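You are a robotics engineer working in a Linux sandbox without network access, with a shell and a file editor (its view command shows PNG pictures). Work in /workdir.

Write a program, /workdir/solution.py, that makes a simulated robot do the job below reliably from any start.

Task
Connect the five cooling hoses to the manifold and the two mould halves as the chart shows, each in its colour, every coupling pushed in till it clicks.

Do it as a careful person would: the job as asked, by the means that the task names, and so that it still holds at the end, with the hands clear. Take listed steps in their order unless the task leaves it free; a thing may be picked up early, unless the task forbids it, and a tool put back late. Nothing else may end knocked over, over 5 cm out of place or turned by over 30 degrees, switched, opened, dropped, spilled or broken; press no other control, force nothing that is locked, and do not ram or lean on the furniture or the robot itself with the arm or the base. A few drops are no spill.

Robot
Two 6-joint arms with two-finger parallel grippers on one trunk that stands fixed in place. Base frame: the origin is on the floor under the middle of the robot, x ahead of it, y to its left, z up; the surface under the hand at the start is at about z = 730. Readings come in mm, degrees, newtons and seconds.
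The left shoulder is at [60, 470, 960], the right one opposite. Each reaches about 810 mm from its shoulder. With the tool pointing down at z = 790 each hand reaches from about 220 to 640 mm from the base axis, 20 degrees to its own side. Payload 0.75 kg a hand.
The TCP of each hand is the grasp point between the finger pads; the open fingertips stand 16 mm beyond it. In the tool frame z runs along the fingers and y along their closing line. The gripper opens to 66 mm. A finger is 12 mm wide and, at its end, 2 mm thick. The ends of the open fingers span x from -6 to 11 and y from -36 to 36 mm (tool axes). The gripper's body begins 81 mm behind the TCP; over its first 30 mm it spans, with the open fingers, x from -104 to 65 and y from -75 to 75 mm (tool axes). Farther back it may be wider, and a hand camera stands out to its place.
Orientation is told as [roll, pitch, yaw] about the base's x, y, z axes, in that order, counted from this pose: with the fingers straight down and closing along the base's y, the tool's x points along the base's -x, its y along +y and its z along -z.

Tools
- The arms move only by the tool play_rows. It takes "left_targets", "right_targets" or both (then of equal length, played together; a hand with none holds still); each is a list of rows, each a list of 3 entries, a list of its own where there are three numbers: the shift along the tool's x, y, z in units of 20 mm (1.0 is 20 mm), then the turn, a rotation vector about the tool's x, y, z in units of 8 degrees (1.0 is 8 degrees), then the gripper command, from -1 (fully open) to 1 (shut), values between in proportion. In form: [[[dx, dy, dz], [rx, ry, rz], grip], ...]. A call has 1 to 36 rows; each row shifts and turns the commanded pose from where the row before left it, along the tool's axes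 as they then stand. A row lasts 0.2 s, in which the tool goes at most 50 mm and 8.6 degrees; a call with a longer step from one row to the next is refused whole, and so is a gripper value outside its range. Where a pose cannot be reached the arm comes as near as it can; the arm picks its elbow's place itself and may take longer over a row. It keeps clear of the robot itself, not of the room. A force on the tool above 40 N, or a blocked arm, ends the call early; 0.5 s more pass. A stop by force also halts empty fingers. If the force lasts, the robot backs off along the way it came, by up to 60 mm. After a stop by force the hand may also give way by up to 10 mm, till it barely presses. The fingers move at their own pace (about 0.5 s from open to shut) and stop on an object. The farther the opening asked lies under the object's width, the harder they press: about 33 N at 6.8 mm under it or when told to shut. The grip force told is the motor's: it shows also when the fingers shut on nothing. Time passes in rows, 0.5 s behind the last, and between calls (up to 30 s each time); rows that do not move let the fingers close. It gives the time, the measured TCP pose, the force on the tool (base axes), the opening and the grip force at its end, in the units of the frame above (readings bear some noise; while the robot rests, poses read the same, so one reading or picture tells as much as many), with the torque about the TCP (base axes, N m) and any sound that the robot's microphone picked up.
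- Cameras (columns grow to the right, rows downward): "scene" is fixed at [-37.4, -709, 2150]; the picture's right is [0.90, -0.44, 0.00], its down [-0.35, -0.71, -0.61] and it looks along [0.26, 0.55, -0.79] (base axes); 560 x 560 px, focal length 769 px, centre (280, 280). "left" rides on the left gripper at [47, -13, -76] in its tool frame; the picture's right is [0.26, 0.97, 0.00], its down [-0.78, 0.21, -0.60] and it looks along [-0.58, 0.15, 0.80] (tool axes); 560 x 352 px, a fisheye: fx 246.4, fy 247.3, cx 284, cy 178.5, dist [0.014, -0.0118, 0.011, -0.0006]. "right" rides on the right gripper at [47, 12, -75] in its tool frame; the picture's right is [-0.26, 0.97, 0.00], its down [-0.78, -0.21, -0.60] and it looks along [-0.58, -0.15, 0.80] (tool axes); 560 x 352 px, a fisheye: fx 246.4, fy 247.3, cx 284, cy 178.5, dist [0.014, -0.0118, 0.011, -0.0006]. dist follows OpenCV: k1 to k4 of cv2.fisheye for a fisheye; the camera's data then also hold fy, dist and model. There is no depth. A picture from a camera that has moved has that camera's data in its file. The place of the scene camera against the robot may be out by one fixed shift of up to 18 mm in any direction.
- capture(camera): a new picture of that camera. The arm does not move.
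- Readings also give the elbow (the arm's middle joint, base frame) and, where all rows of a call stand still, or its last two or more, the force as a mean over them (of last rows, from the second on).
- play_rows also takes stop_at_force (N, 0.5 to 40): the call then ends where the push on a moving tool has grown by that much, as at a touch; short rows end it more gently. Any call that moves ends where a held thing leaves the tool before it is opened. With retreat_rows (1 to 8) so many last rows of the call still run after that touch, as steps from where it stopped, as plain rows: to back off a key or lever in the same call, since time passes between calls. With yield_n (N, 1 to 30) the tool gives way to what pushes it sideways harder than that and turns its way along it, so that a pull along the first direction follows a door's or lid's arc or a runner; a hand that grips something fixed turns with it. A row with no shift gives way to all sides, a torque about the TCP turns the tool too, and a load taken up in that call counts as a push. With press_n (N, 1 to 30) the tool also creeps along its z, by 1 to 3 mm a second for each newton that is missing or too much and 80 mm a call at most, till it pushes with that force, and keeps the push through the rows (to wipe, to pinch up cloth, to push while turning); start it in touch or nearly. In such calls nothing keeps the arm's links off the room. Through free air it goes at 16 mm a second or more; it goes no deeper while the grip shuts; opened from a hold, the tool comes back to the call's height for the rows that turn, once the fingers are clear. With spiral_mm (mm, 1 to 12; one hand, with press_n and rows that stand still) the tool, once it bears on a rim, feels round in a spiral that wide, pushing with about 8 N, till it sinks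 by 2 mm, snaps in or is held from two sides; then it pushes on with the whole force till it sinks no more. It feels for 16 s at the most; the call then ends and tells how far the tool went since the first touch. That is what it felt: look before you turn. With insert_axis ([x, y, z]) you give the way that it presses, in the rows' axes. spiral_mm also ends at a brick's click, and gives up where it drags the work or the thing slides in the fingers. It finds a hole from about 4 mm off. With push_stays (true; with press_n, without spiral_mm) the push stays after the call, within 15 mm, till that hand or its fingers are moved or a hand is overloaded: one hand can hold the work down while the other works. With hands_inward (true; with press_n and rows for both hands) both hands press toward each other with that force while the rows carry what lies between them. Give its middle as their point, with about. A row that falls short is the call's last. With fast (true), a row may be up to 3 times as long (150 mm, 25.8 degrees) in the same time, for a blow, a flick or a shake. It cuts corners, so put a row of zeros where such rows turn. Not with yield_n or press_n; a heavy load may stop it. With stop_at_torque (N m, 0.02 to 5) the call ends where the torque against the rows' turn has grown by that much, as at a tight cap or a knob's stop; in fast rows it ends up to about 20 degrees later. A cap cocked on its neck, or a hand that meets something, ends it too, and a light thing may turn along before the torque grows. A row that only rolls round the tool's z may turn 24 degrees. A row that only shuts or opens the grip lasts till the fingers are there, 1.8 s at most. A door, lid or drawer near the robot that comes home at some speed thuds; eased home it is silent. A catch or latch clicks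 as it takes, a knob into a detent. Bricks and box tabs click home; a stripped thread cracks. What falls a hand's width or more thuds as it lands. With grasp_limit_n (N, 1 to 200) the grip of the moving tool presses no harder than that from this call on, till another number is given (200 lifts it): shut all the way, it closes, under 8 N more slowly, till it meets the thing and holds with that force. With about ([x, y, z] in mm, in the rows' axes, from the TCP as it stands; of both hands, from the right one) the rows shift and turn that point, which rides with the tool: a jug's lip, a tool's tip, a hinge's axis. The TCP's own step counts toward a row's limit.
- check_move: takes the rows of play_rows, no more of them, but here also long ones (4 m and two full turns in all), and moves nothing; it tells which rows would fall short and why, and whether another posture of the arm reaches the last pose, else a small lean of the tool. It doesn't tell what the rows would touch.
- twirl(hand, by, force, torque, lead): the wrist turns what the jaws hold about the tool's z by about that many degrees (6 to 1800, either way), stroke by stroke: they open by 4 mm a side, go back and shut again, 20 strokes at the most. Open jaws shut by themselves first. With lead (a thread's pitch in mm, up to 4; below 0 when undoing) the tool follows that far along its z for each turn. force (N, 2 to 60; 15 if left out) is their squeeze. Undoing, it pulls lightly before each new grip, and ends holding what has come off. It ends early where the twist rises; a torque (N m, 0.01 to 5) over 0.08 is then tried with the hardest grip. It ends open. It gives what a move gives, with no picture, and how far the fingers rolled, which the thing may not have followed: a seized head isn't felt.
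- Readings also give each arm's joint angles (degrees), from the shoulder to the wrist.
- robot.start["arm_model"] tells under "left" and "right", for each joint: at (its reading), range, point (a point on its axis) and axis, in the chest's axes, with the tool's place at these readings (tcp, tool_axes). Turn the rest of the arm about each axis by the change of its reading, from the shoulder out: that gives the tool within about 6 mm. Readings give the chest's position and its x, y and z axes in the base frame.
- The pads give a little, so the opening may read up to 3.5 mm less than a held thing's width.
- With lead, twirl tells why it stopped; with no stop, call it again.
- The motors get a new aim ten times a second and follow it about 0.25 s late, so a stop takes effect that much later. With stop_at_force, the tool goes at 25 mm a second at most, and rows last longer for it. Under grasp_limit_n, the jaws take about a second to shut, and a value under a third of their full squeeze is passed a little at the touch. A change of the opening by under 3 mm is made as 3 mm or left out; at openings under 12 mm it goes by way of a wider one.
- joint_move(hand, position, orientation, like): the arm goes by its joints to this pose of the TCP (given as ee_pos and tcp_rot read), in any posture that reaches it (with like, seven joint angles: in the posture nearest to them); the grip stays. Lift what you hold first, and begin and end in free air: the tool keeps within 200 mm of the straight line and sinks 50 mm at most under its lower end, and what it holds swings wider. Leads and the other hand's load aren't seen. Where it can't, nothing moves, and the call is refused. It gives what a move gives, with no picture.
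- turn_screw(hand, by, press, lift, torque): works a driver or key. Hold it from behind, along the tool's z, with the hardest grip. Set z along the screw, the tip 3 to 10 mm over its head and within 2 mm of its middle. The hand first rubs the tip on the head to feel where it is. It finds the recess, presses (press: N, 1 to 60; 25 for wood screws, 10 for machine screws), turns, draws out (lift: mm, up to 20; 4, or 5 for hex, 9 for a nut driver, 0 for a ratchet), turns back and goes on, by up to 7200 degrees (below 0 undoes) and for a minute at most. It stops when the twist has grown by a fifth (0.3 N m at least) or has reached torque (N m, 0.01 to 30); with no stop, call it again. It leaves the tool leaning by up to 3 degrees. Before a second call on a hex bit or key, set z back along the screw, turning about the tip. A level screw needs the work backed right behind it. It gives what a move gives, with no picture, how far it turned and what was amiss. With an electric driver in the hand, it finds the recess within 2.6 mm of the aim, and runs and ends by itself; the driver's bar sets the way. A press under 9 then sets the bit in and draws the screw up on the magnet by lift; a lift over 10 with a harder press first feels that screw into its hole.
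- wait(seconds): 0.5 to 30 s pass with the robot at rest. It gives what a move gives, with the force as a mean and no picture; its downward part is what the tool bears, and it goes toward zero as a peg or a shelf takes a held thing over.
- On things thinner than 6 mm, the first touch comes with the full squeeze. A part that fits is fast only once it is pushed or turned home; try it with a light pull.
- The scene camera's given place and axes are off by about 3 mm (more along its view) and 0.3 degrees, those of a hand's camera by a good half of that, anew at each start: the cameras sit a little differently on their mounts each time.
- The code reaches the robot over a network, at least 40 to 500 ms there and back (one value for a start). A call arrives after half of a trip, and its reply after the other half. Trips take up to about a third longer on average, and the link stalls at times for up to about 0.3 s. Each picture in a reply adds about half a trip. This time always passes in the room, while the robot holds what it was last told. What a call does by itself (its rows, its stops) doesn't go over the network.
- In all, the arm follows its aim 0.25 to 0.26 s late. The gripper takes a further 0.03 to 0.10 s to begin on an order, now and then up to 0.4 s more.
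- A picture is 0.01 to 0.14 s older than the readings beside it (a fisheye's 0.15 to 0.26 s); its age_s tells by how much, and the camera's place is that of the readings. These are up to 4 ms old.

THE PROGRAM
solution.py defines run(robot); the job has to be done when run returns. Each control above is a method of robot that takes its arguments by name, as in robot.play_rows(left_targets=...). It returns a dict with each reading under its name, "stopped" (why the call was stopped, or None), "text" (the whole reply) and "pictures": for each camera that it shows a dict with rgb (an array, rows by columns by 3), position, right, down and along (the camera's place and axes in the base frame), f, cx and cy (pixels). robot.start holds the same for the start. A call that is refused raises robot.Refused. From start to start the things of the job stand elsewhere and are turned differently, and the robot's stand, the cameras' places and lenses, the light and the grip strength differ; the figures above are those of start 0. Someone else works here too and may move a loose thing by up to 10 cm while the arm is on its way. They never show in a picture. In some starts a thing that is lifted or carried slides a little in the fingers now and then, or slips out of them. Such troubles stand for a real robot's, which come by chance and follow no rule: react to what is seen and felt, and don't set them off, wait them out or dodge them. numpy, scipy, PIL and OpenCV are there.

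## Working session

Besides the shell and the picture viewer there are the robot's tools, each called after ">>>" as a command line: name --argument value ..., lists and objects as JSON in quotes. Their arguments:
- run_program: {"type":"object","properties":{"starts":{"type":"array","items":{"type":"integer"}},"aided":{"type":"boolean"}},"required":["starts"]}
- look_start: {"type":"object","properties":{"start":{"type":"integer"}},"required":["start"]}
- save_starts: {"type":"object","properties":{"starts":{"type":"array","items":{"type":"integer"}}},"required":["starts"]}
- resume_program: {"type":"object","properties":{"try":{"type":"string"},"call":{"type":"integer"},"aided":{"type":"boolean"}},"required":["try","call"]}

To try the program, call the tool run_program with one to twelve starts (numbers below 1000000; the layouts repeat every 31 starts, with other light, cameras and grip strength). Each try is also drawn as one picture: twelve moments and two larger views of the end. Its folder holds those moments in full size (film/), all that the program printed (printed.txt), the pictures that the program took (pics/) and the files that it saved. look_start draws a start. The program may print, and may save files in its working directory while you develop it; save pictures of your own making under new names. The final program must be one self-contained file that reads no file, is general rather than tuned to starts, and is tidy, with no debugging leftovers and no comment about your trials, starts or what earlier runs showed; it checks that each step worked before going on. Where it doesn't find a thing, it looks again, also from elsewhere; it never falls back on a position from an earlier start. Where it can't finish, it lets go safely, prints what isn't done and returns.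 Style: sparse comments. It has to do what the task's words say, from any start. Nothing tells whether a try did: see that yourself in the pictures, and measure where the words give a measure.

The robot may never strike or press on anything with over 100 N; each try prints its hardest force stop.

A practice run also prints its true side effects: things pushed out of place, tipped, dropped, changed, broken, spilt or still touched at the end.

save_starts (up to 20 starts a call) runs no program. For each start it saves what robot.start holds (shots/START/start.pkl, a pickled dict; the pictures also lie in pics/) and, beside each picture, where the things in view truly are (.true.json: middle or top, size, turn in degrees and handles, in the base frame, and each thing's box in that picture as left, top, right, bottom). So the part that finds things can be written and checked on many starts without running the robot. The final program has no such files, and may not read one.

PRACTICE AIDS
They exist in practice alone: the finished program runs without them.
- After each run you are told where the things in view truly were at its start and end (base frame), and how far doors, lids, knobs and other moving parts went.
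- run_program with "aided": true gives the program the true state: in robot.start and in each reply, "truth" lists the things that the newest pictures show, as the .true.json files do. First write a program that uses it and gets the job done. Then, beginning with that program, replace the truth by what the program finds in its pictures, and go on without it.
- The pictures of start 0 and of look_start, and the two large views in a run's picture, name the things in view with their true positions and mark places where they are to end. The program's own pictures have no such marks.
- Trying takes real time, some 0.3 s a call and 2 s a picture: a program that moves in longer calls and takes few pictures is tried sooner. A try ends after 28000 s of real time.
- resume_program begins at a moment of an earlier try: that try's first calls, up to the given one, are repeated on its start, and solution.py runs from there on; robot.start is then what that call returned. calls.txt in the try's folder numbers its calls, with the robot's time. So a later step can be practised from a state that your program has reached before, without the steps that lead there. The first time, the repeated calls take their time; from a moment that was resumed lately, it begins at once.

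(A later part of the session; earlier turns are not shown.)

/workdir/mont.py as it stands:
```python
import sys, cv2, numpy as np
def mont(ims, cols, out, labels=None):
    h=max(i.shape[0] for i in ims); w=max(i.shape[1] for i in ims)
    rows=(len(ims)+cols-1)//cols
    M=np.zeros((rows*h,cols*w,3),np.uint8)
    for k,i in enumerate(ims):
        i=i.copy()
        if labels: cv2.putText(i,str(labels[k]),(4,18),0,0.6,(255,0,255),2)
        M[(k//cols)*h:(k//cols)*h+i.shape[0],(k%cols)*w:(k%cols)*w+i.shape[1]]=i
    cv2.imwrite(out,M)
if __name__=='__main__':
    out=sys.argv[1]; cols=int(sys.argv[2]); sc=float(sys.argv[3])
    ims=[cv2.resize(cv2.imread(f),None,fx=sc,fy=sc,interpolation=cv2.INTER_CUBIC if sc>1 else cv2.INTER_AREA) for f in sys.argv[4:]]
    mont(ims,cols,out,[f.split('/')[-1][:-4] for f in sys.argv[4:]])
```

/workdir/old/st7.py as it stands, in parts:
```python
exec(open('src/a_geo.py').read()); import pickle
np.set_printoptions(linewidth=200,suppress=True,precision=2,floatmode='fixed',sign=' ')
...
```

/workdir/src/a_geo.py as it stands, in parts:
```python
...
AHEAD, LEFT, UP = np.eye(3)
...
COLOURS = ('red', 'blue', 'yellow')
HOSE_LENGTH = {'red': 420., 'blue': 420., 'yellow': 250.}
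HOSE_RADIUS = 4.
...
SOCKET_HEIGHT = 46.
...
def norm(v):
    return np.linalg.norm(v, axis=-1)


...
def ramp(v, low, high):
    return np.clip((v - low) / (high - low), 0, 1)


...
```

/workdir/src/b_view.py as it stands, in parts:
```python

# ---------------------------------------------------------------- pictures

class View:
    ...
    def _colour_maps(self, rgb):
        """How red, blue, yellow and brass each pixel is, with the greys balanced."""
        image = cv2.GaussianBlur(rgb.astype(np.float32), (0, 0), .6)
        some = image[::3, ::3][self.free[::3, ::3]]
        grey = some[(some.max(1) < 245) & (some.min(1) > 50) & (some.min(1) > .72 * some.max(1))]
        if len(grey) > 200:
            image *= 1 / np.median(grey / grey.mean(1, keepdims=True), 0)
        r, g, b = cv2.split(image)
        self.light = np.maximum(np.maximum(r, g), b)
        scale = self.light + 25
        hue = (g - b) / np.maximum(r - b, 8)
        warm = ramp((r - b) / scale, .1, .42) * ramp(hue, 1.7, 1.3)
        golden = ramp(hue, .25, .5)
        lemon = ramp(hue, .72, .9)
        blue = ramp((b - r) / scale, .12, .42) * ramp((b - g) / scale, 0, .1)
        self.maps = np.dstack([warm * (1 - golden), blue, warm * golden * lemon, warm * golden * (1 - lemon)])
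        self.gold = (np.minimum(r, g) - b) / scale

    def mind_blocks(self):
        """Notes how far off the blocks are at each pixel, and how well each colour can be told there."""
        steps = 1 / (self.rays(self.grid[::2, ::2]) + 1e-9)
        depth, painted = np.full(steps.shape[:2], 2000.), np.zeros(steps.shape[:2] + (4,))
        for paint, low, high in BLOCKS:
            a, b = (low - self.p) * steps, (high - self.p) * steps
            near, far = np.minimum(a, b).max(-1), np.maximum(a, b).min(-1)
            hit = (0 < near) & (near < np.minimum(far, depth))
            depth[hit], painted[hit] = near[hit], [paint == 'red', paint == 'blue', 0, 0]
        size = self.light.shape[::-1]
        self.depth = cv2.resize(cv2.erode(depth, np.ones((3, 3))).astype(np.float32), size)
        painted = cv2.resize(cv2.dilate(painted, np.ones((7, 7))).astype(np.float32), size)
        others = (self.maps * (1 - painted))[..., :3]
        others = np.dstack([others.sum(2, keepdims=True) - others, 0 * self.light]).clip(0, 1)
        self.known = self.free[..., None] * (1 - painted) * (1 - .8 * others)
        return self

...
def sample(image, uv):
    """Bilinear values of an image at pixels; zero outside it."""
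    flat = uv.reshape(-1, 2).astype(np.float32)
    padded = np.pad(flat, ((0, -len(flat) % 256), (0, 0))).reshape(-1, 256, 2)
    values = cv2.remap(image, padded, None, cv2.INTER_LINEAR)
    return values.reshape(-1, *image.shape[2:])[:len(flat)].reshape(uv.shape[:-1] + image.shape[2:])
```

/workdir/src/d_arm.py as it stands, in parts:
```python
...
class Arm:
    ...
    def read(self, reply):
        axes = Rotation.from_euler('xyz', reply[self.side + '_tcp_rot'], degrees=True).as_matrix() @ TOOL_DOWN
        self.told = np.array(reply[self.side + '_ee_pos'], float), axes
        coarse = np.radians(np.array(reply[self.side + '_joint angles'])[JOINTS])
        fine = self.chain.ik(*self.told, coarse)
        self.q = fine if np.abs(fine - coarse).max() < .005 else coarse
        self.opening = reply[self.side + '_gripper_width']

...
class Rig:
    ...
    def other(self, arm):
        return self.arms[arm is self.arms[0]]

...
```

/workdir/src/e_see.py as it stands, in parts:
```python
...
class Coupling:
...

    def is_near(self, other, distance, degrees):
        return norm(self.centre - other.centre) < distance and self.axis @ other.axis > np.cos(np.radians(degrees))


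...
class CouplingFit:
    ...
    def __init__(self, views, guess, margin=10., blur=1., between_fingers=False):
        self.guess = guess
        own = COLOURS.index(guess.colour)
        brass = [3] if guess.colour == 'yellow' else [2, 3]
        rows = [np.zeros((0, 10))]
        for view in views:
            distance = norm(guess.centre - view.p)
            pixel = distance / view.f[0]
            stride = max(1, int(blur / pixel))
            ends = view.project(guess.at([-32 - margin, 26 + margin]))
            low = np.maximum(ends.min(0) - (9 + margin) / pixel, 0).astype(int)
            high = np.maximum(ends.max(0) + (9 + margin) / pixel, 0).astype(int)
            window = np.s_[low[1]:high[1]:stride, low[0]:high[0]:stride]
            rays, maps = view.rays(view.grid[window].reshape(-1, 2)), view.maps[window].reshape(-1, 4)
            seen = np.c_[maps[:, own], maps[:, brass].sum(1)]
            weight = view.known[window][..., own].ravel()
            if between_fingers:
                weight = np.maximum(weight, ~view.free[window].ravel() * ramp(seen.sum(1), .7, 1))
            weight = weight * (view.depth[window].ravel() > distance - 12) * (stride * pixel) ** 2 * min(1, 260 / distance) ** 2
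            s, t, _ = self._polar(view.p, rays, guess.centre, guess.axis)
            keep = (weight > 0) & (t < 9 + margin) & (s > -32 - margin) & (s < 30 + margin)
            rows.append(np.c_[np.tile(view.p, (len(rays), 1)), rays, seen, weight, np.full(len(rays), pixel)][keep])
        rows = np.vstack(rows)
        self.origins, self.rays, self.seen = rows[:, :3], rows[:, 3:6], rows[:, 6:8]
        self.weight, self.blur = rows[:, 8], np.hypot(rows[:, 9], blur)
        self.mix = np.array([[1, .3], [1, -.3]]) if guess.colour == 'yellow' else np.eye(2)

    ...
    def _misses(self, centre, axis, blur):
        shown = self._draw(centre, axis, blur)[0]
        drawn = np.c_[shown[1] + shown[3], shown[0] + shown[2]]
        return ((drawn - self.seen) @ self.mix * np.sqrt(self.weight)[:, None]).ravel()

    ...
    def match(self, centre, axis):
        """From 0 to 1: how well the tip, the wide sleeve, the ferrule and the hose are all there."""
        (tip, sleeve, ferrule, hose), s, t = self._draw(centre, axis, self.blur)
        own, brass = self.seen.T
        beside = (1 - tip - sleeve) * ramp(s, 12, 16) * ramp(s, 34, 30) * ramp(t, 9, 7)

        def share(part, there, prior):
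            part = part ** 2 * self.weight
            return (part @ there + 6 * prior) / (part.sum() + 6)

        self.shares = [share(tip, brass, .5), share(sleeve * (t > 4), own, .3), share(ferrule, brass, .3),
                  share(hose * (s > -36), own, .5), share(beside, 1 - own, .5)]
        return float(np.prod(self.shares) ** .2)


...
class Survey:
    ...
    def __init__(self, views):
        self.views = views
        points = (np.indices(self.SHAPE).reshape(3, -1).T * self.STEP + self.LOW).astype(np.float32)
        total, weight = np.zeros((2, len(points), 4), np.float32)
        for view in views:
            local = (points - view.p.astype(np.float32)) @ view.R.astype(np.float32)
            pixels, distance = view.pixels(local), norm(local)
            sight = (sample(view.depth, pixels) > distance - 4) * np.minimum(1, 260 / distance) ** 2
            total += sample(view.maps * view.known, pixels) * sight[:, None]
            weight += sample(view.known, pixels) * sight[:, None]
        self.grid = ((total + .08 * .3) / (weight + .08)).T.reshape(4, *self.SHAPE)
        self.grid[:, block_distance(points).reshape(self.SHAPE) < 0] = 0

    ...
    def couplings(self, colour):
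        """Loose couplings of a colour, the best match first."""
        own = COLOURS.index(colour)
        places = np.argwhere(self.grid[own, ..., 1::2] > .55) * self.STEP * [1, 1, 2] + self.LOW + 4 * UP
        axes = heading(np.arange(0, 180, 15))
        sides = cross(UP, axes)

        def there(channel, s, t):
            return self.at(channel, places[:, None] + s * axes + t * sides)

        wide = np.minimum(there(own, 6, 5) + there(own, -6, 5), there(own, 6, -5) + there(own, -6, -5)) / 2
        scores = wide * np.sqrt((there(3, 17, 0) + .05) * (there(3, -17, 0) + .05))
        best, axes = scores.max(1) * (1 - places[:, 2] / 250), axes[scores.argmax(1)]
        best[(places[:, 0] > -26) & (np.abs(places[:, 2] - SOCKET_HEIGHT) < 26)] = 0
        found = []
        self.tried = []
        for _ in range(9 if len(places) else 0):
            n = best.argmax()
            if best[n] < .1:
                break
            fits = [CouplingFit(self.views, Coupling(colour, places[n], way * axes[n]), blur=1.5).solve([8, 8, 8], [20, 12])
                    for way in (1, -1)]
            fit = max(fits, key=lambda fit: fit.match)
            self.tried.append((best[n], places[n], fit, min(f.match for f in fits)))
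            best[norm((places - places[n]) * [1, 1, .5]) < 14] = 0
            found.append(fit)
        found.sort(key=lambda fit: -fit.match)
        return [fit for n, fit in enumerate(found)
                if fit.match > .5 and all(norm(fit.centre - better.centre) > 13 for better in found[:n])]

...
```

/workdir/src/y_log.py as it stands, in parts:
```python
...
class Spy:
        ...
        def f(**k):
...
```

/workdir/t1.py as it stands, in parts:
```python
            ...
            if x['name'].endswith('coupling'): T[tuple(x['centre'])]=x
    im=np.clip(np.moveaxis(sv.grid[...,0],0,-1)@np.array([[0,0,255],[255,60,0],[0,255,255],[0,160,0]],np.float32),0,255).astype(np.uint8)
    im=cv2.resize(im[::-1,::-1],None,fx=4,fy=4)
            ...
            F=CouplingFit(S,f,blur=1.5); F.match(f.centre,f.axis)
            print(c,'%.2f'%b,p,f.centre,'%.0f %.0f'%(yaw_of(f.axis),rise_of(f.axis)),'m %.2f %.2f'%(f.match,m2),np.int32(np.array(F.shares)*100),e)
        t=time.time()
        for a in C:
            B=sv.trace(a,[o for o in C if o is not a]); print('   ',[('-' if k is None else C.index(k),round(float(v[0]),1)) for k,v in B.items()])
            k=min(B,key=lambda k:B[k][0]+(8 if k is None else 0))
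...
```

View /workdir/v/a.png

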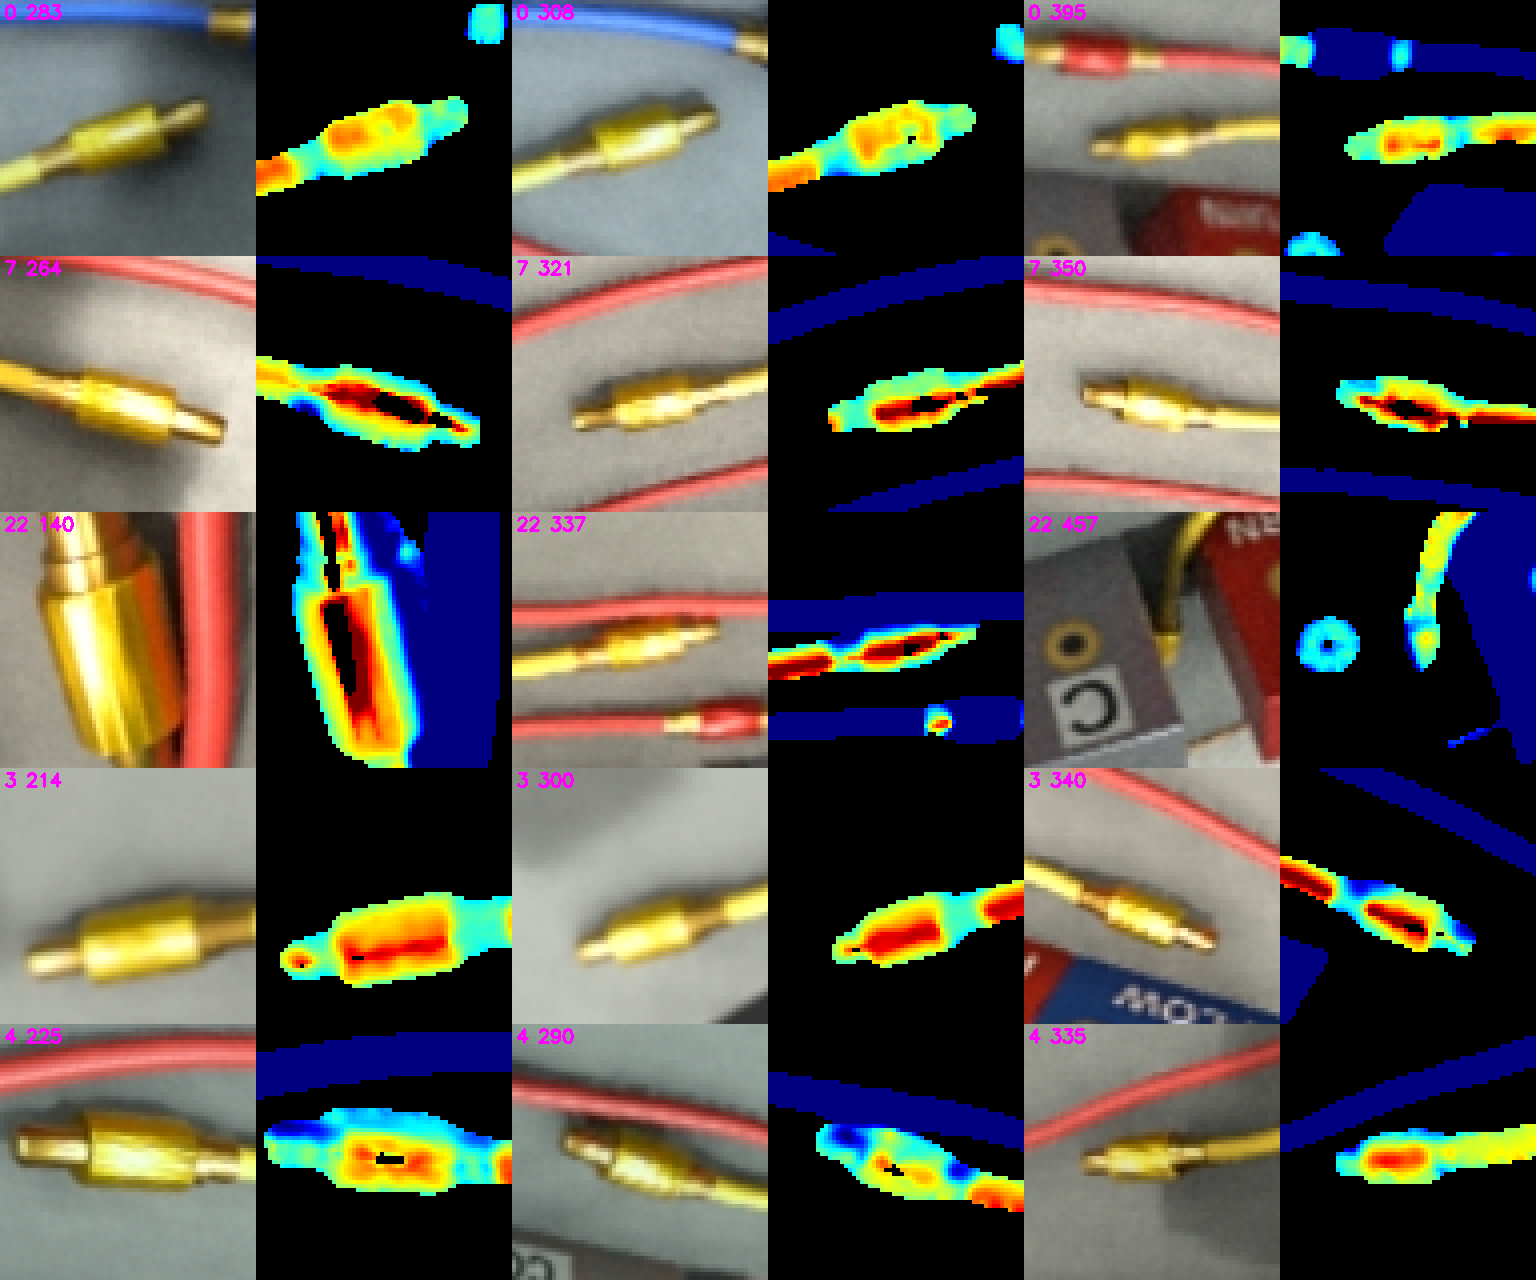

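```bash
cd /workdir && python3 - <<'E'
s=open('src/b_view.py').read()
s=s.replace('''        lemon = ramp(hue, .72, .9)
''','')
s=s.replace('''        self.maps = np.dstack([warm * (1 - golden), blue, warm * golden * lemon, warm * golden * (1 - lemon)])
''','''        maps = np.dstack([warm * (1 - golden), blue, warm * golden])
        filled = cv2.morphologyEx(maps, cv2.MORPH_CLOSE, cv2.getStructuringElement(cv2.MORPH_ELLIPSE, (9, 9)))
        self.maps = np.where(rgb.max(2, keepdims=True) > 245, filled, maps)
''')
s=s.replace("How red, blue, yellow and brass each pixel is, with the greys balanced.","How red, blue and yellow each pixel is, with the greys balanced. Brass counts as yellow.")
s=s.replace("np.zeros(steps.shape[:2] + (4,))","np.zeros(steps.shape)").replace("[paint == 'red', paint == 'blue', 0, 0]","[paint == colour for colour in COLOURS]")
s=s.replace('''        others = (self.maps * (1 - painted))[..., :3]
        others = np.dstack([others.sum(2, keepdims=True) - others, 0 * self.light]).clip(0, 1)
''','''        loose = self.maps * (1 - painted)
        others = np.minimum(loose.sum(2, keepdims=True) - loose, 1)
''')
open('src/b_view.py','w').write(s)
s=open('src/a_geo.py').read()
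s=s.replace("HOSE_LENGTH =","BRASS = COLOURS.index('yellow')\nHOSE_LENGTH =")
open('src/a_geo.py','w').write(s)
s=open('src/e_see.py').read()
s=s.replace('''        brass = [3] if guess.colour == 'yellow' else [2, 3]
''','')
s=s.replace("view.maps[window].reshape(-1, 4)","view.maps[window].reshape(-1, 3)").replace("seen = np.c_[maps[:, own], maps[:, brass].sum(1)]","seen = maps[:, [own, BRASS]]")
s=s.replace("ramp(seen.sum(1), .7, 1)","ramp(seen.max(1), .7, 1)")
s=s.replace("np.array([[1, .3], [1, -.3]]) if guess.colour == 'yellow' else np.eye(2)","np.ones((2, 2)) if own == BRASS else np.eye(2)")
s=s.replace('''        drawn = np.c_[shown[1] + shown[3], shown[0] + shown[2]]
        return ((drawn - self.seen) @ self.mix * np.sqrt(self.weight)[:, None]).ravel()''','''        drawn = np.c_[shown[1] + shown[3], shown[0] + shown[2]] @ self.mix
        return ((drawn - self.seen) * np.sqrt(self.weight)[:, None]).ravel()''')
s=s.replace('''        beside = (1 - tip - sleeve) * ramp(s, 12, 16) * ramp(s, 34, 30) * ramp(t, 9, 7)
''','''        beyond = (1 - tip - sleeve) * ramp(s, 25, 28) * ramp(t, 5, 3)
''').replace("share(beside, 1 - own, .5)","share(beyond, 1 - .8 * own, .7)").replace("share(sleeve * (t > 4), own, .3)","share(sleeve * (t > 4.5), own, .3) ** 2").replace("** .2)","** (1 / 6))")
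s=s.replace("(2, len(points), 4)","(2, len(points), 3)").replace(".T.reshape(4, *self.SHAPE)",".T.reshape(3, *self.SHAPE)")
s=s.replace("there(3, 17, 0)","there(BRASS, 17, 0)").replace("there(3, -17, 0)","there(BRASS, -17, 0)")
s=s.replace("self.grid[own, ..., 1::2] > .55) * self.STEP * [1, 1, 2] + self.LOW + 4 * UP","self.grid[own, :, :, 1:7] > .55) * self.STEP + self.LOW + 4 * UP")
s=s.replace('''        best, axes = scores.max(1) * (1 - places[:, 2] / 250), axes[scores.argmax(1)]
        best[(places[:, 0] > -26) & (np.abs(places[:, 2] - SOCKET_HEIGHT) < 26)] = 0
''','''        best, axes = scores.max(1) * (1 - places[:, 2] / 150), axes[scores.argmax(1)]
''')
s=s.replace("best[norm((places - places[n]) * [1, 1, .5]) < 14] = 0","best[(norm(places[:, :2] - places[n, :2]) < 12) | (fit.match > .6) & (norm(places[:, :2] - fit.centre[:2]) < 13)] = 0")
s=s.replace("if fit.match > .5 and all(norm(fit.centre - better.centre) > 13 for better in found[:n])]","if fit.match > .5 and not any(fit.echoes(better) for better in found[:n])]")
s=s.replace('''    def is_near(self''','''    def echoes(self, other):
        """Whether this is only another coupling, taken to be at a wrong depth."""
        gap = self.centre - other.centre
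        return norm(gap) < 13 or norm(gap) < 32 and gap[2] > 7

    def is_near(self''')
open('src/e_see.py','w').write(s)
s=open('dev.py').read()
s=s.replace("[[0,0,255],[255,60,0],[0,255,255],[0,160,0]]","[[0,0,255],[255,60,0],[0,255,255]]")
open('dev.py','w').write(s)
s=open('t1.py').read()
s=s.replace("[[0,0,255],[255,60,0],[0,255,255],[0,160,0]]","[[0,0,255],[255,60,0],[0,255,255]]").replace("; print('   ',[('-' if k is None else C.index(k),round(float(v[0]),1)) for k,v in B.items()])","")
s=s.replace("            print(c,'%.2f'%b,p,f.centre","            if f.match>.4: print(c,f in C,'%.2f'%b,f.centre")
open('t1.py','w').write(s)
E
python3 t1.py
```

```text
fuse 2.4679596424102783
red True 0.78 [ -80.6 -376.9   11.3] -87 4 m 0.80 0.36 [70 66 58 91 99] [2.2 1.7 2.8]
red False 0.76 [-144.3 -333.7   11. ] -98 1 m 0.80 0.32 [70 71 55 93 99] [3.2 1.3 2.5]
red True 0.54 [-32.2 115.9   8.5] 65 -3 m 0.67 0.35 [44 54 40 89 97] [ 1.3 -0.2 -0. ]
red True 0.18 [-144.1 -333.6   10.8] -97 -0 m 0.82 0.33 [70 70 55 93 99] [3.3 1.4 2.2]
red False 0.16 [ -80.6 -238.7   14.8] 119 2 m 0.43 0.40 [54 22 53  9 98] [66.9 96.2  6.3]
times 2.8723883628845215 1.4491233825683594
blue True 0.69 [-198.5 -483.1   12. ] -91 0 m 0.71 0.28 [59 61 40 84 99] [3.3 0.4 3.5]
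blue True 0.67 [-192.9  -18.5   10.3] 88 -1 m 0.71 0.31 [52 68 41 88 99] [ 0.7 -2.9  1.8]
blue True 0.64 [-222.4 -372.6   11.7] -90 -0 m 0.66 0.26 [49 58 35 82 99] [3.3 0.7 3.1]
blue True 0.59 [-217.2   91.7   10.3] 88 -1 m 0.66 0.34 [47 52 37 88 98] [ 0.5 -3.   1.8]
blue False 0.28 [-201.6  -28.5   28.3] 84 -9 m 0.47 0.30 [16 49 15 81 99] [ -7.9 -13.   19.8]
blue False 0.21 [  65.1 -692.1   22.9] 14 -2 m 0.40 0.32 [22 75  4 67 92] [ 266.8 -208.6   14.3]
times 2.0049238204956055 1.8424017429351807
yellow True 0.90 [ -37.  -333.2   10. ] -67 1 m 0.91 0.73 [87 75 91 95 97] [2.5 0.7 1.5]
yellow True 0.88 [-156.1  -62.6   10. ] 115 0 m 0.92 0.68 [88 85 89 94 97] [ 2.  -1.7  1.5]
yellow False 0.78 [ -37.1 -332.9   10.1] -67 -1 m 0.87 0.60 [88 75 90 95 97] [2.3 1.  1.5]
yellow False 0.74 [-155.9  -62.7   10. ] 114 -0 m 0.88 0.62 [88 85 89 94 97] [ 2.1 -1.9  1.4]
yellow False 0.68 [ -41.3 -323.6   10.3] -67 -2 m 0.81 0.58 [95 51 88 95 48] [-1.9 10.3  1.7]
yellow True 0.67 [ -83.6 -226.1   14.2] -64 1 m 0.62 0.62 [92 10 92 96 23] [-44.2 107.8   5.7]
yellow True 0.67 [ -50.2 -302.1   10.7] -67 -5 m 0.63 0.55 [93 11 88 95 22] [-10.8  31.8   2.2]
yellow True 0.66 [-126.6 -132.7   11.7] 113 -1 m 0.66 0.53 [94 15 82 93 26] [ 31.5 -71.8   3.1]
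yellow True 0.64 [ -88.7 -213.5   13.8] -63 1 m 0.64 0.56 [93 12 88 95 26] [-49.3 120.4   5.3]
times 2.716550350189209 1.6567714214324951
fuse 2.047358274459839
red True 0.84 [-34.7 -15.1  10.9] 89 -0 m 0.78 0.33 [63 74 54 86 99] [ 4.5 -2.1  3.3]
red True 0.78 [-117.5   -3.    11.3] 87 1 m 0.77 0.33 [63 68 55 83 99] [ 4.8 -1.5  3.7]
red True 0.75 [-134.3 -468.2   12.9] -92 0 m 0.72 0.31 [64 59 41 85 99] [1.1 0.4 5.2]
red False 0.67 [ -34. -481.   10.] -85 -3 m 0.60 0.28 [35 46 36 77 99] [3.3 0.  2.4]
red True 0.12 [ -33.8 -480.7   10.1] -83 -4 m 0.61 0.23 [32 48 35 79 99] [3.4 0.3 2.4]
times 2.726614236831665 1.8658859729766846
blue True 0.67 [-226.   -17.7   11.2] 89 -2 m 0.66 0.29 [52 56 33 83 99] [ 6.2 -2.5  3.6]
blue False 0.63 [-187.3   16.3   11.4] 90 -1 m 0.66 0.30 [47 58 36 84 99] [ 6.2 -2.7  3.8]
blue True 0.61 [-178.5 -447.6    9.1] -87 -3 m 0.57 0.24 [34 50 27 71 99] [5.  1.3 1.5]
blue True 0.53 [-219.1 -481.8    9.4] -88 -2 m 0.57 0.26 [38 49 27 67 99] [4.2 1.4 1.8]
blue True 0.25 [-187.    16.4   10.9] 89 -2 m 0.68 0.32 [46 56 36 84 99] [ 6.5 -2.7  3.3]
blue False 0.22 [  62.6 -689.    24.1] 24 5 m 0.43 0.41 [16 75  4 74 93] [ 246.  -240.1   16.4]
times 2.1286234855651855 1.8513598442077637
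yellow True 0.83 [-83.8 -73.7  11.3] 88 3 m 0.88 0.71 [85 78 83 85 99] [ 5.  -1.4  3.7]
yellow True 0.81 [ -93.4 -371.9   13.9] -93 4 m 0.83 0.70 [86 61 79 80 95] [ 0.6 -1.6  6.2]
yellow False 0.64 [-84.  -73.4  11.9] 89 5 m 0.83 0.70 [83 77 84 84 99] [ 4.8 -1.1  4.2]
yellow False 0.61 [ -93.4 -371.6   14.3] -94 7 m 0.80 0.73 [85 62 79 80 93] [ 0.5 -1.3  6.6]
yellow False 0.43 [-84.3 -76.4  12.2] 90 5 m 0.83 0.54 [87 77 79 82 93] [ 4.5 -4.1  4.6]
yellow False 0.40 [ -86.8 -220.1    6.4] -94 -0 m 0.45 0.45 [73  4 68 77 47] [   2.1 -147.8   -1.2]
yellow False 0.38 [ -92.6 -367.1   14. ] -93 8 m 0.78 0.64 [87 57 73 77 79] [1.4 3.3 6.4]
yellow True 0.36 [-85.1 -89.6  12.2] 92 6 m 0.71 0.43 [96 33 75 76 40] [  3.7 -17.3   4.6]
yellow False 0.36 [ -84.4 -125.6    8.5] 93 4 m 0.46 0.44 [86  3 64 73 28] [  4.4 -53.3   0.8]
times 2.8526690006256104 0.8831918239593506
fuse 1.9879224300384521
red True 0.83 [-32.9 -93.8   9.7] 81 2 m 0.82 0.32 [74 75 58 93 99] [-3.   1.   1.3]
red True 0.83 [ -99.8 -554.3    9.9] -93 2 m 0.83 0.36 [68 75 67 93 98] [1.6 1.7 1.5]
red True 0.81 [-66.9  23.6   8.1] 79 -1 m 0.78 0.36 [65 67 57 93 96] [-2.5  1.  -0.3]
red True 0.71 [-133.9 -438.6    7.7] -98 1 m 0.76 0.33 [69 67 47 87 98] [ 2.1  2.  -0.7]
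red False 0.31 [ -87.1 -131.8   10.8] -95 9 m 0.43 0.41 [ 8 52 16 93 85] [-57.3 -37.    2.4]
red False 0.24 [ -88.  -139.9   11.2] -94 10 m 0.41 0.35 [ 8 45 13 92 91] [-58.1 -45.1   2.8]
red True 0.22 [ -62.6 -224.4   11.1] 108 16 m 0.51 0.39 [15 38 48 60 96] [ -32.8 -129.6    2.7]
times 2.6717987060546875 2.484361171722412
blue True 0.68 [-166.6 -104.9   11.2] 91 2 m 0.67 0.51 [44 72 36 88 83] [-3.6 -0.7  2.8]
blue True 0.62 [-163.4 -572.1    8.7] -90 1 m 0.73 0.28 [63 59 45 87 99] [2.2 0.1 0.2]
blue True 0.58 [-224.5 -354.4    9.2] -100 -0 m 0.68 0.28 [56 56 35 84 99] [0.5 2.  0.8]
blue True 0.57 [-144.   103.5    8.9] 79 -1 m 0.65 0.31 [47 48 36 90 96] [-3.5 -0.1  0.5]
blue False 0.21 [  63.9 -690.6   24.5] 7 -8 m 0.46 0.31 [30 75  5 83 90] [ 229.5 -118.4   16.1]
blue False 0.19 [  48.2 -681.8   34. ] 0 -7 m 0.46 0.30 [35 71  5 62 88] [ 213.8 -109.6   25.6]
times 1.7851150035858154 1.9973983764648438
yellow True 0.87 [ -77.  -120.4   10.1] 93 2 m 0.91 0.71 [86 77 90 96 97] [-1.8  0.9  1.7]
yellow False 0.82 [ -77.  -122.    10.4] 93 3 m 0.87 0.62 [87 79 89 95 93] [-1.9 -0.7  2. ]
yellow True 0.76 [ -64.2 -230.6    9.6] -75 2 m 0.70 0.66 [95 22 85 94 31] [  11.  -109.4    1.2]
yellow False 0.74 [ -67.7 -219.8    9.5] -80 2 m 0.69 0.63 [94 20 82 94 37] [  7.4 -98.6   1.1]
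yellow True 0.72 [  -2.8 -309.1   13.7] -36 1 m 0.69 0.67 [76 21 86 95 89] [-80.1  21.    5.2]
yellow True 0.71 [ -37.3 -280.7   13.2] -57 3 m 0.63 0.62 [88 12 82 94 55] [-114.7   49.5    4.8]
yellow False 0.69 [ -10.1 -305.7   14.2] -42 3 m 0.67 0.64 [76 17 87 94 77] [-87.5  24.4   5.8]
yellow False 0.68 [ -64.2 -231.    10. ] 114 -3 m 0.70 0.62 [97 22 84 93 44] [  11.  -109.7    1.6]
yellow False 0.66 [ -76.8 -130.    10.4] 93 3 m 0.85 0.62 [96 65 90 95 53] [-1.6 -8.8  2. ]
times 2.384014368057251 1.2099149227142334
```

```bash
cd /workdir && python3 - <<'E'
s=open('src/b_view.py').read()
s=s.replace('''        loose = self.maps * (1 - painted)
        others = np.minimum(loose.sum(2, keepdims=True) - loose, 1)
        self.known = self.free[..., None] * (1 - painted) * (1 - .8 * others)
''','''        self.known = self.free[..., None] * (1 - painted)
''')
open('src/b_view.py','w').write(s)
s=open('src/e_see.py').read()
s=s.replace('''            seen = maps[:, [own, BRASS]]
            weight = view.known[window][..., own].ravel()
''','''            seen, known = maps[:, [own, BRASS]], view.known[window].reshape(-1, 3)
            covered = np.delete(maps * known, [own, BRASS], 1).max(1)
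            weight = np.maximum(known[:, own], known[:, BRASS] * seen[:, 1]) * (1 - .8 * covered)
''')
s=s.replace('''            total += sample(view.maps * view.known, pixels) * sight[:, None]
            weight += sample(view.known, pixels) * sight[:, None]
''','''            loose = view.maps * view.known
            known = view.known * (1 - .8 * np.minimum(loose.sum(2, keepdims=True) - loose, 1))
            total += sample(view.maps * known, pixels) * sight[:, None]
            weight += sample(known, pixels) * sight[:, None]
''')
a=s.index("        self.shares = "); b=s.index("# ------",a)
s=s[:a]+'''        self.shares = [share(tip, brass, .5) / .65, share(sleeve * (t > 4.5), own, .4) / .75, share(ferrule, brass, .4) / .55,
                       share(hose * (s > -36), own, .6) / .75, share(beyond, 1 - .7 * own, .8) / .95]
        return float(np.prod(np.minimum(self.shares, 1) ** [1, 2, 1, 1, 1]) + .01 * np.sum(self.shares))


'''+s[b:]
s=s.replace('''        wide = np.minimum(there(own, 6, 5) + there(own, -6, 5), there(own, 6, -5) + there(own, -6, -5)) / 2
        scores = wide * np.sqrt((there(BRASS, 17, 0) + .05) * (there(BRASS, -17, 0) + .05))
''','''        wide = np.minimum(there(own, 6, 6) + there(own, -6, 6), there(own, 6, -6) + there(own, -6, -6)) / 2
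        ending = 1 - .7 * np.minimum(there(own, 32, 0), there(own, -32, 0))
        scores = wide * ending * np.sqrt((there(BRASS, 17, 0) + .05) * (there(BRASS, -17, 0) + .05))
''')
s=s.replace("(fit.match > .6) & (norm(places[:, :2] - fit.centre[:2]) < 13)","(fit.match > .7) & (norm(places[:, :2] - fit.centre[:2]) < 14)").replace("fit.match > .5 and not","fit.match > .4 and not")
open('src/e_see.py','w').write(s)
s=open('t1.py').read()
s=s.replace("f.match>.4","f.match>.25")
open('t1.py','w').write(s)
E
python3 t1.py | grep -v times
```

```text
fuse 2.2666916847229004
red True 0.75 [ -80.7 -376.9   11.4] -87 4 m 1.06 0.06 [130 108 143 120 104] [2.1 1.6 2.8]
red True 0.75 [-144.2 -333.7   10.9] -98 1 m 1.06 0.05 [129 110 135 123 104] [3.2 1.3 2.3]
red True 0.46 [-32.2 116.    8.4] 65 -2 m 0.94 0.08 [ 95  96 124 119 103] [ 1.4 -0.1 -0.1]
blue True 0.66 [-198.5 -483.1   12.1] -91 0 m 1.06 0.04 [124 104 112 111 104] [3.2 0.4 3.5]
blue True 0.65 [-192.9  -18.4   10.2] 88 -1 m 1.06 0.05 [111 110 120 117 104] [ 0.8 -2.9  1.7]
blue True 0.61 [-222.5 -372.6   11.6] -91 -0 m 1.05 0.04 [110 101 101 109 104] [3.3 0.7 3. ]
blue True 0.56 [-217.2   91.7   10.3] 89 -1 m 0.98 0.08 [105  96 110 118 104] [ 0.5 -2.9  1.8]
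blue False 0.23 [-201.6  -28.8   28.5] 84 -8 m 0.34 0.06 [ 55  93  61 108 104] [ -7.9 -13.3  19.9]
yellow True 0.85 [ -37.  -333.2   10. ] -67 1 m 1.06 0.49 [134 115 166 128 103] [2.5 0.7 1.5]
yellow True 0.82 [-156.1  -62.6   10. ] 115 0 m 1.07 0.39 [136 123 163 126 103] [ 2.  -1.7  1.5]
yellow False 0.55 [ -37.4 -332.4   10.2] -67 -1 m 1.04 0.19 [138 116 164 127 102] [2.1 1.5 1.6]
yellow False 0.49 [-155.6  -63.5   10.1] 114 -0 m 0.83 0.24 [136 124 161 126 102] [ 2.4 -2.7  1.6]
yellow True 0.41 [ -44.5 -316.6   10.4] -68 -3 m 0.53 0.13 [148  74 159 127  38] [-5.1 17.3  1.8]
yellow False 0.41 [-126.6 -132.7   11.6] 113 -1 m 0.29 0.13 [145  52 149 124  38] [ 31.4 -71.8   3.1]
fuse 2.456113576889038
red True 0.81 [-34.8 -14.9  11. ] 90 2 m 1.06 0.05 [126 113 138 113 104] [ 4.4 -1.9  3.4]
red True 0.75 [-117.4   -2.9   11.1] 87 1 m 1.06 0.05 [128 109 142 109 104] [ 4.9 -1.4  3.5]
red True 0.71 [-134.2 -468.1   12.8] -93 2 m 1.06 0.05 [129 102 118 110 104] [1.1 0.5 5.1]
red True 0.58 [ -33.9 -481.     9.7] -86 -3 m 0.88 0.05 [ 99  91 110 101 104] [ 3.4 -0.   2.1]
red False 0.11 [ -34.4 -481.    10.1] -86 -2 m 0.85 0.04 [101  89 109 101 104] [ 2.9 -0.   2.5]
blue True 0.65 [-226.   -17.6   11.1] 90 -2 m 1.05 0.05 [117 100 110 111 104] [ 6.2 -2.4  3.5]
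blue True 0.59 [-187.3   16.3   11.3] 90 -2 m 1.05 0.05 [111 101 107 112 104] [ 6.1 -2.8  3.7]
blue True 0.56 [-178.5 -447.8    9.2] -88 -2 m 0.80 0.04 [ 98  94  90  94 104] [5.  1.1 1.6]
blue True 0.48 [-219.  -482.     9.4] -88 -1 m 0.78 0.04 [106  93  94  89 104] [4.3 1.2 1.8]
yellow True 0.82 [-83.8 -73.7  11.3] 88 3 m 1.06 0.55 [131 118 152 113 104] [ 5.  -1.4  3.7]
yellow False 0.75 [ -93.4 -371.9   13.9] -93 4 m 1.06 0.50 [132 105 146 108 101] [ 0.6 -1.6  6.3]
yellow False 0.47 [-84.  -73.4  11.8] 89 5 m 0.93 0.44 [127 117 153 112 104] [ 4.9 -1.1  4.1]
yellow False 0.41 [ -93.5 -371.9   14.3] -94 7 m 0.84 0.57 [130 105 145 107 100] [ 0.5 -1.6  6.7]
yellow False 0.27 [-84.2 -77.2  11.7] 90 4 m 1.01 0.19 [138 116 144 109  97] [ 4.6 -4.9  4.1]
yellow False 0.22 [ -92.4 -366.4   13.9] -93 8 m 0.90 0.37 [134 101 133 104  83] [1.5 4.  6.2]
yellow True 0.20 [ -94.  -372.4   14.6] -91 1 m 1.06 0.27 [131 106 147 106 103] [-0.1 -2.   7. ]
fuse 2.516859292984009
red True 0.80 [-32.8 -93.8   9.5] 81 1 m 1.06 0.05 [134 114 146 123 104] [-3.   1.   1.1]
red True 0.77 [ -99.7 -554.2    9.8] -92 1 m 1.06 0.06 [131 114 158 123 103] [1.7 1.8 1.4]
red True 0.70 [-67.   23.5   8.2] 79 -0 m 1.06 0.07 [127 107 147 122 102] [-2.5  0.9 -0.2]
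red True 0.66 [-133.9 -438.6    7.7] -98 -0 m 1.06 0.05 [135 108 128 115 103] [ 2.1  2.  -0.7]
blue True 0.59 [-166.4 -104.9   11.1] 90 2 m 0.98 0.40 [106 113 105 117  92] [-3.5 -0.7  2.7]
blue True 0.55 [-224.5 -354.5    9.2] -100 -0 m 1.05 0.04 [120  99 107 111 104] [0.5 1.9 0.7]
blue True 0.54 [-163.4 -572.2    8.6] -90 1 m 1.06 0.05 [123 102 133 116 104] [2.2 0.  0.2]
blue True 0.49 [-144.   103.5    9. ] 79 -1 m 0.92 0.07 [106  92 113 121 102] [-3.5 -0.   0.6]
yellow True 0.81 [ -76.9 -120.4   10. ] 93 2 m 1.06 0.51 [133 117 164 128 103] [-1.8  0.9  1.6]
yellow False 0.60 [ -77.  -120.8   10.2] 93 2 m 1.01 0.30 [132 117 164 128 102] [-1.8  0.5  1.8]
yellow False 0.58 [ -67.4 -221.4    9.7] -79 2 m 0.36 0.24 [144  60 150 125  49] [   7.8 -100.1    1.3]
yellow False 0.58 [ -64.3 -230.5    9.6] -76 3 m 0.38 0.24 [145  62 155 126  43] [  10.9 -109.2    1.2]
yellow False 0.58 [  -2.8 -309.1   13.7] -36 1 m 0.40 0.31 [117  62 158 127  96] [-80.1  21.    5.2]
yellow False 0.52 [ -38.2 -279.1   12.7] -57 3 m 0.25 0.24 [139  48 150 126  62] [-115.5   51.     4.3]
yellow False 0.50 [ -22.9 -295.6   14.1] -48 4 m 0.28 0.26 [124  52 154 125  63] [-100.3   34.5    5.7]
yellow False 0.49 [ -62.5 -235.7   10.2] 116 -2 m 0.33 0.19 [149  57 150 124  53] [  12.7 -114.5    1.8]
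yellow False 0.48 [ -17.4 -299.9   13.6] -45 3 m 0.31 0.22 [134  54 156 126  68] [-94.8  30.2   5.2]
```

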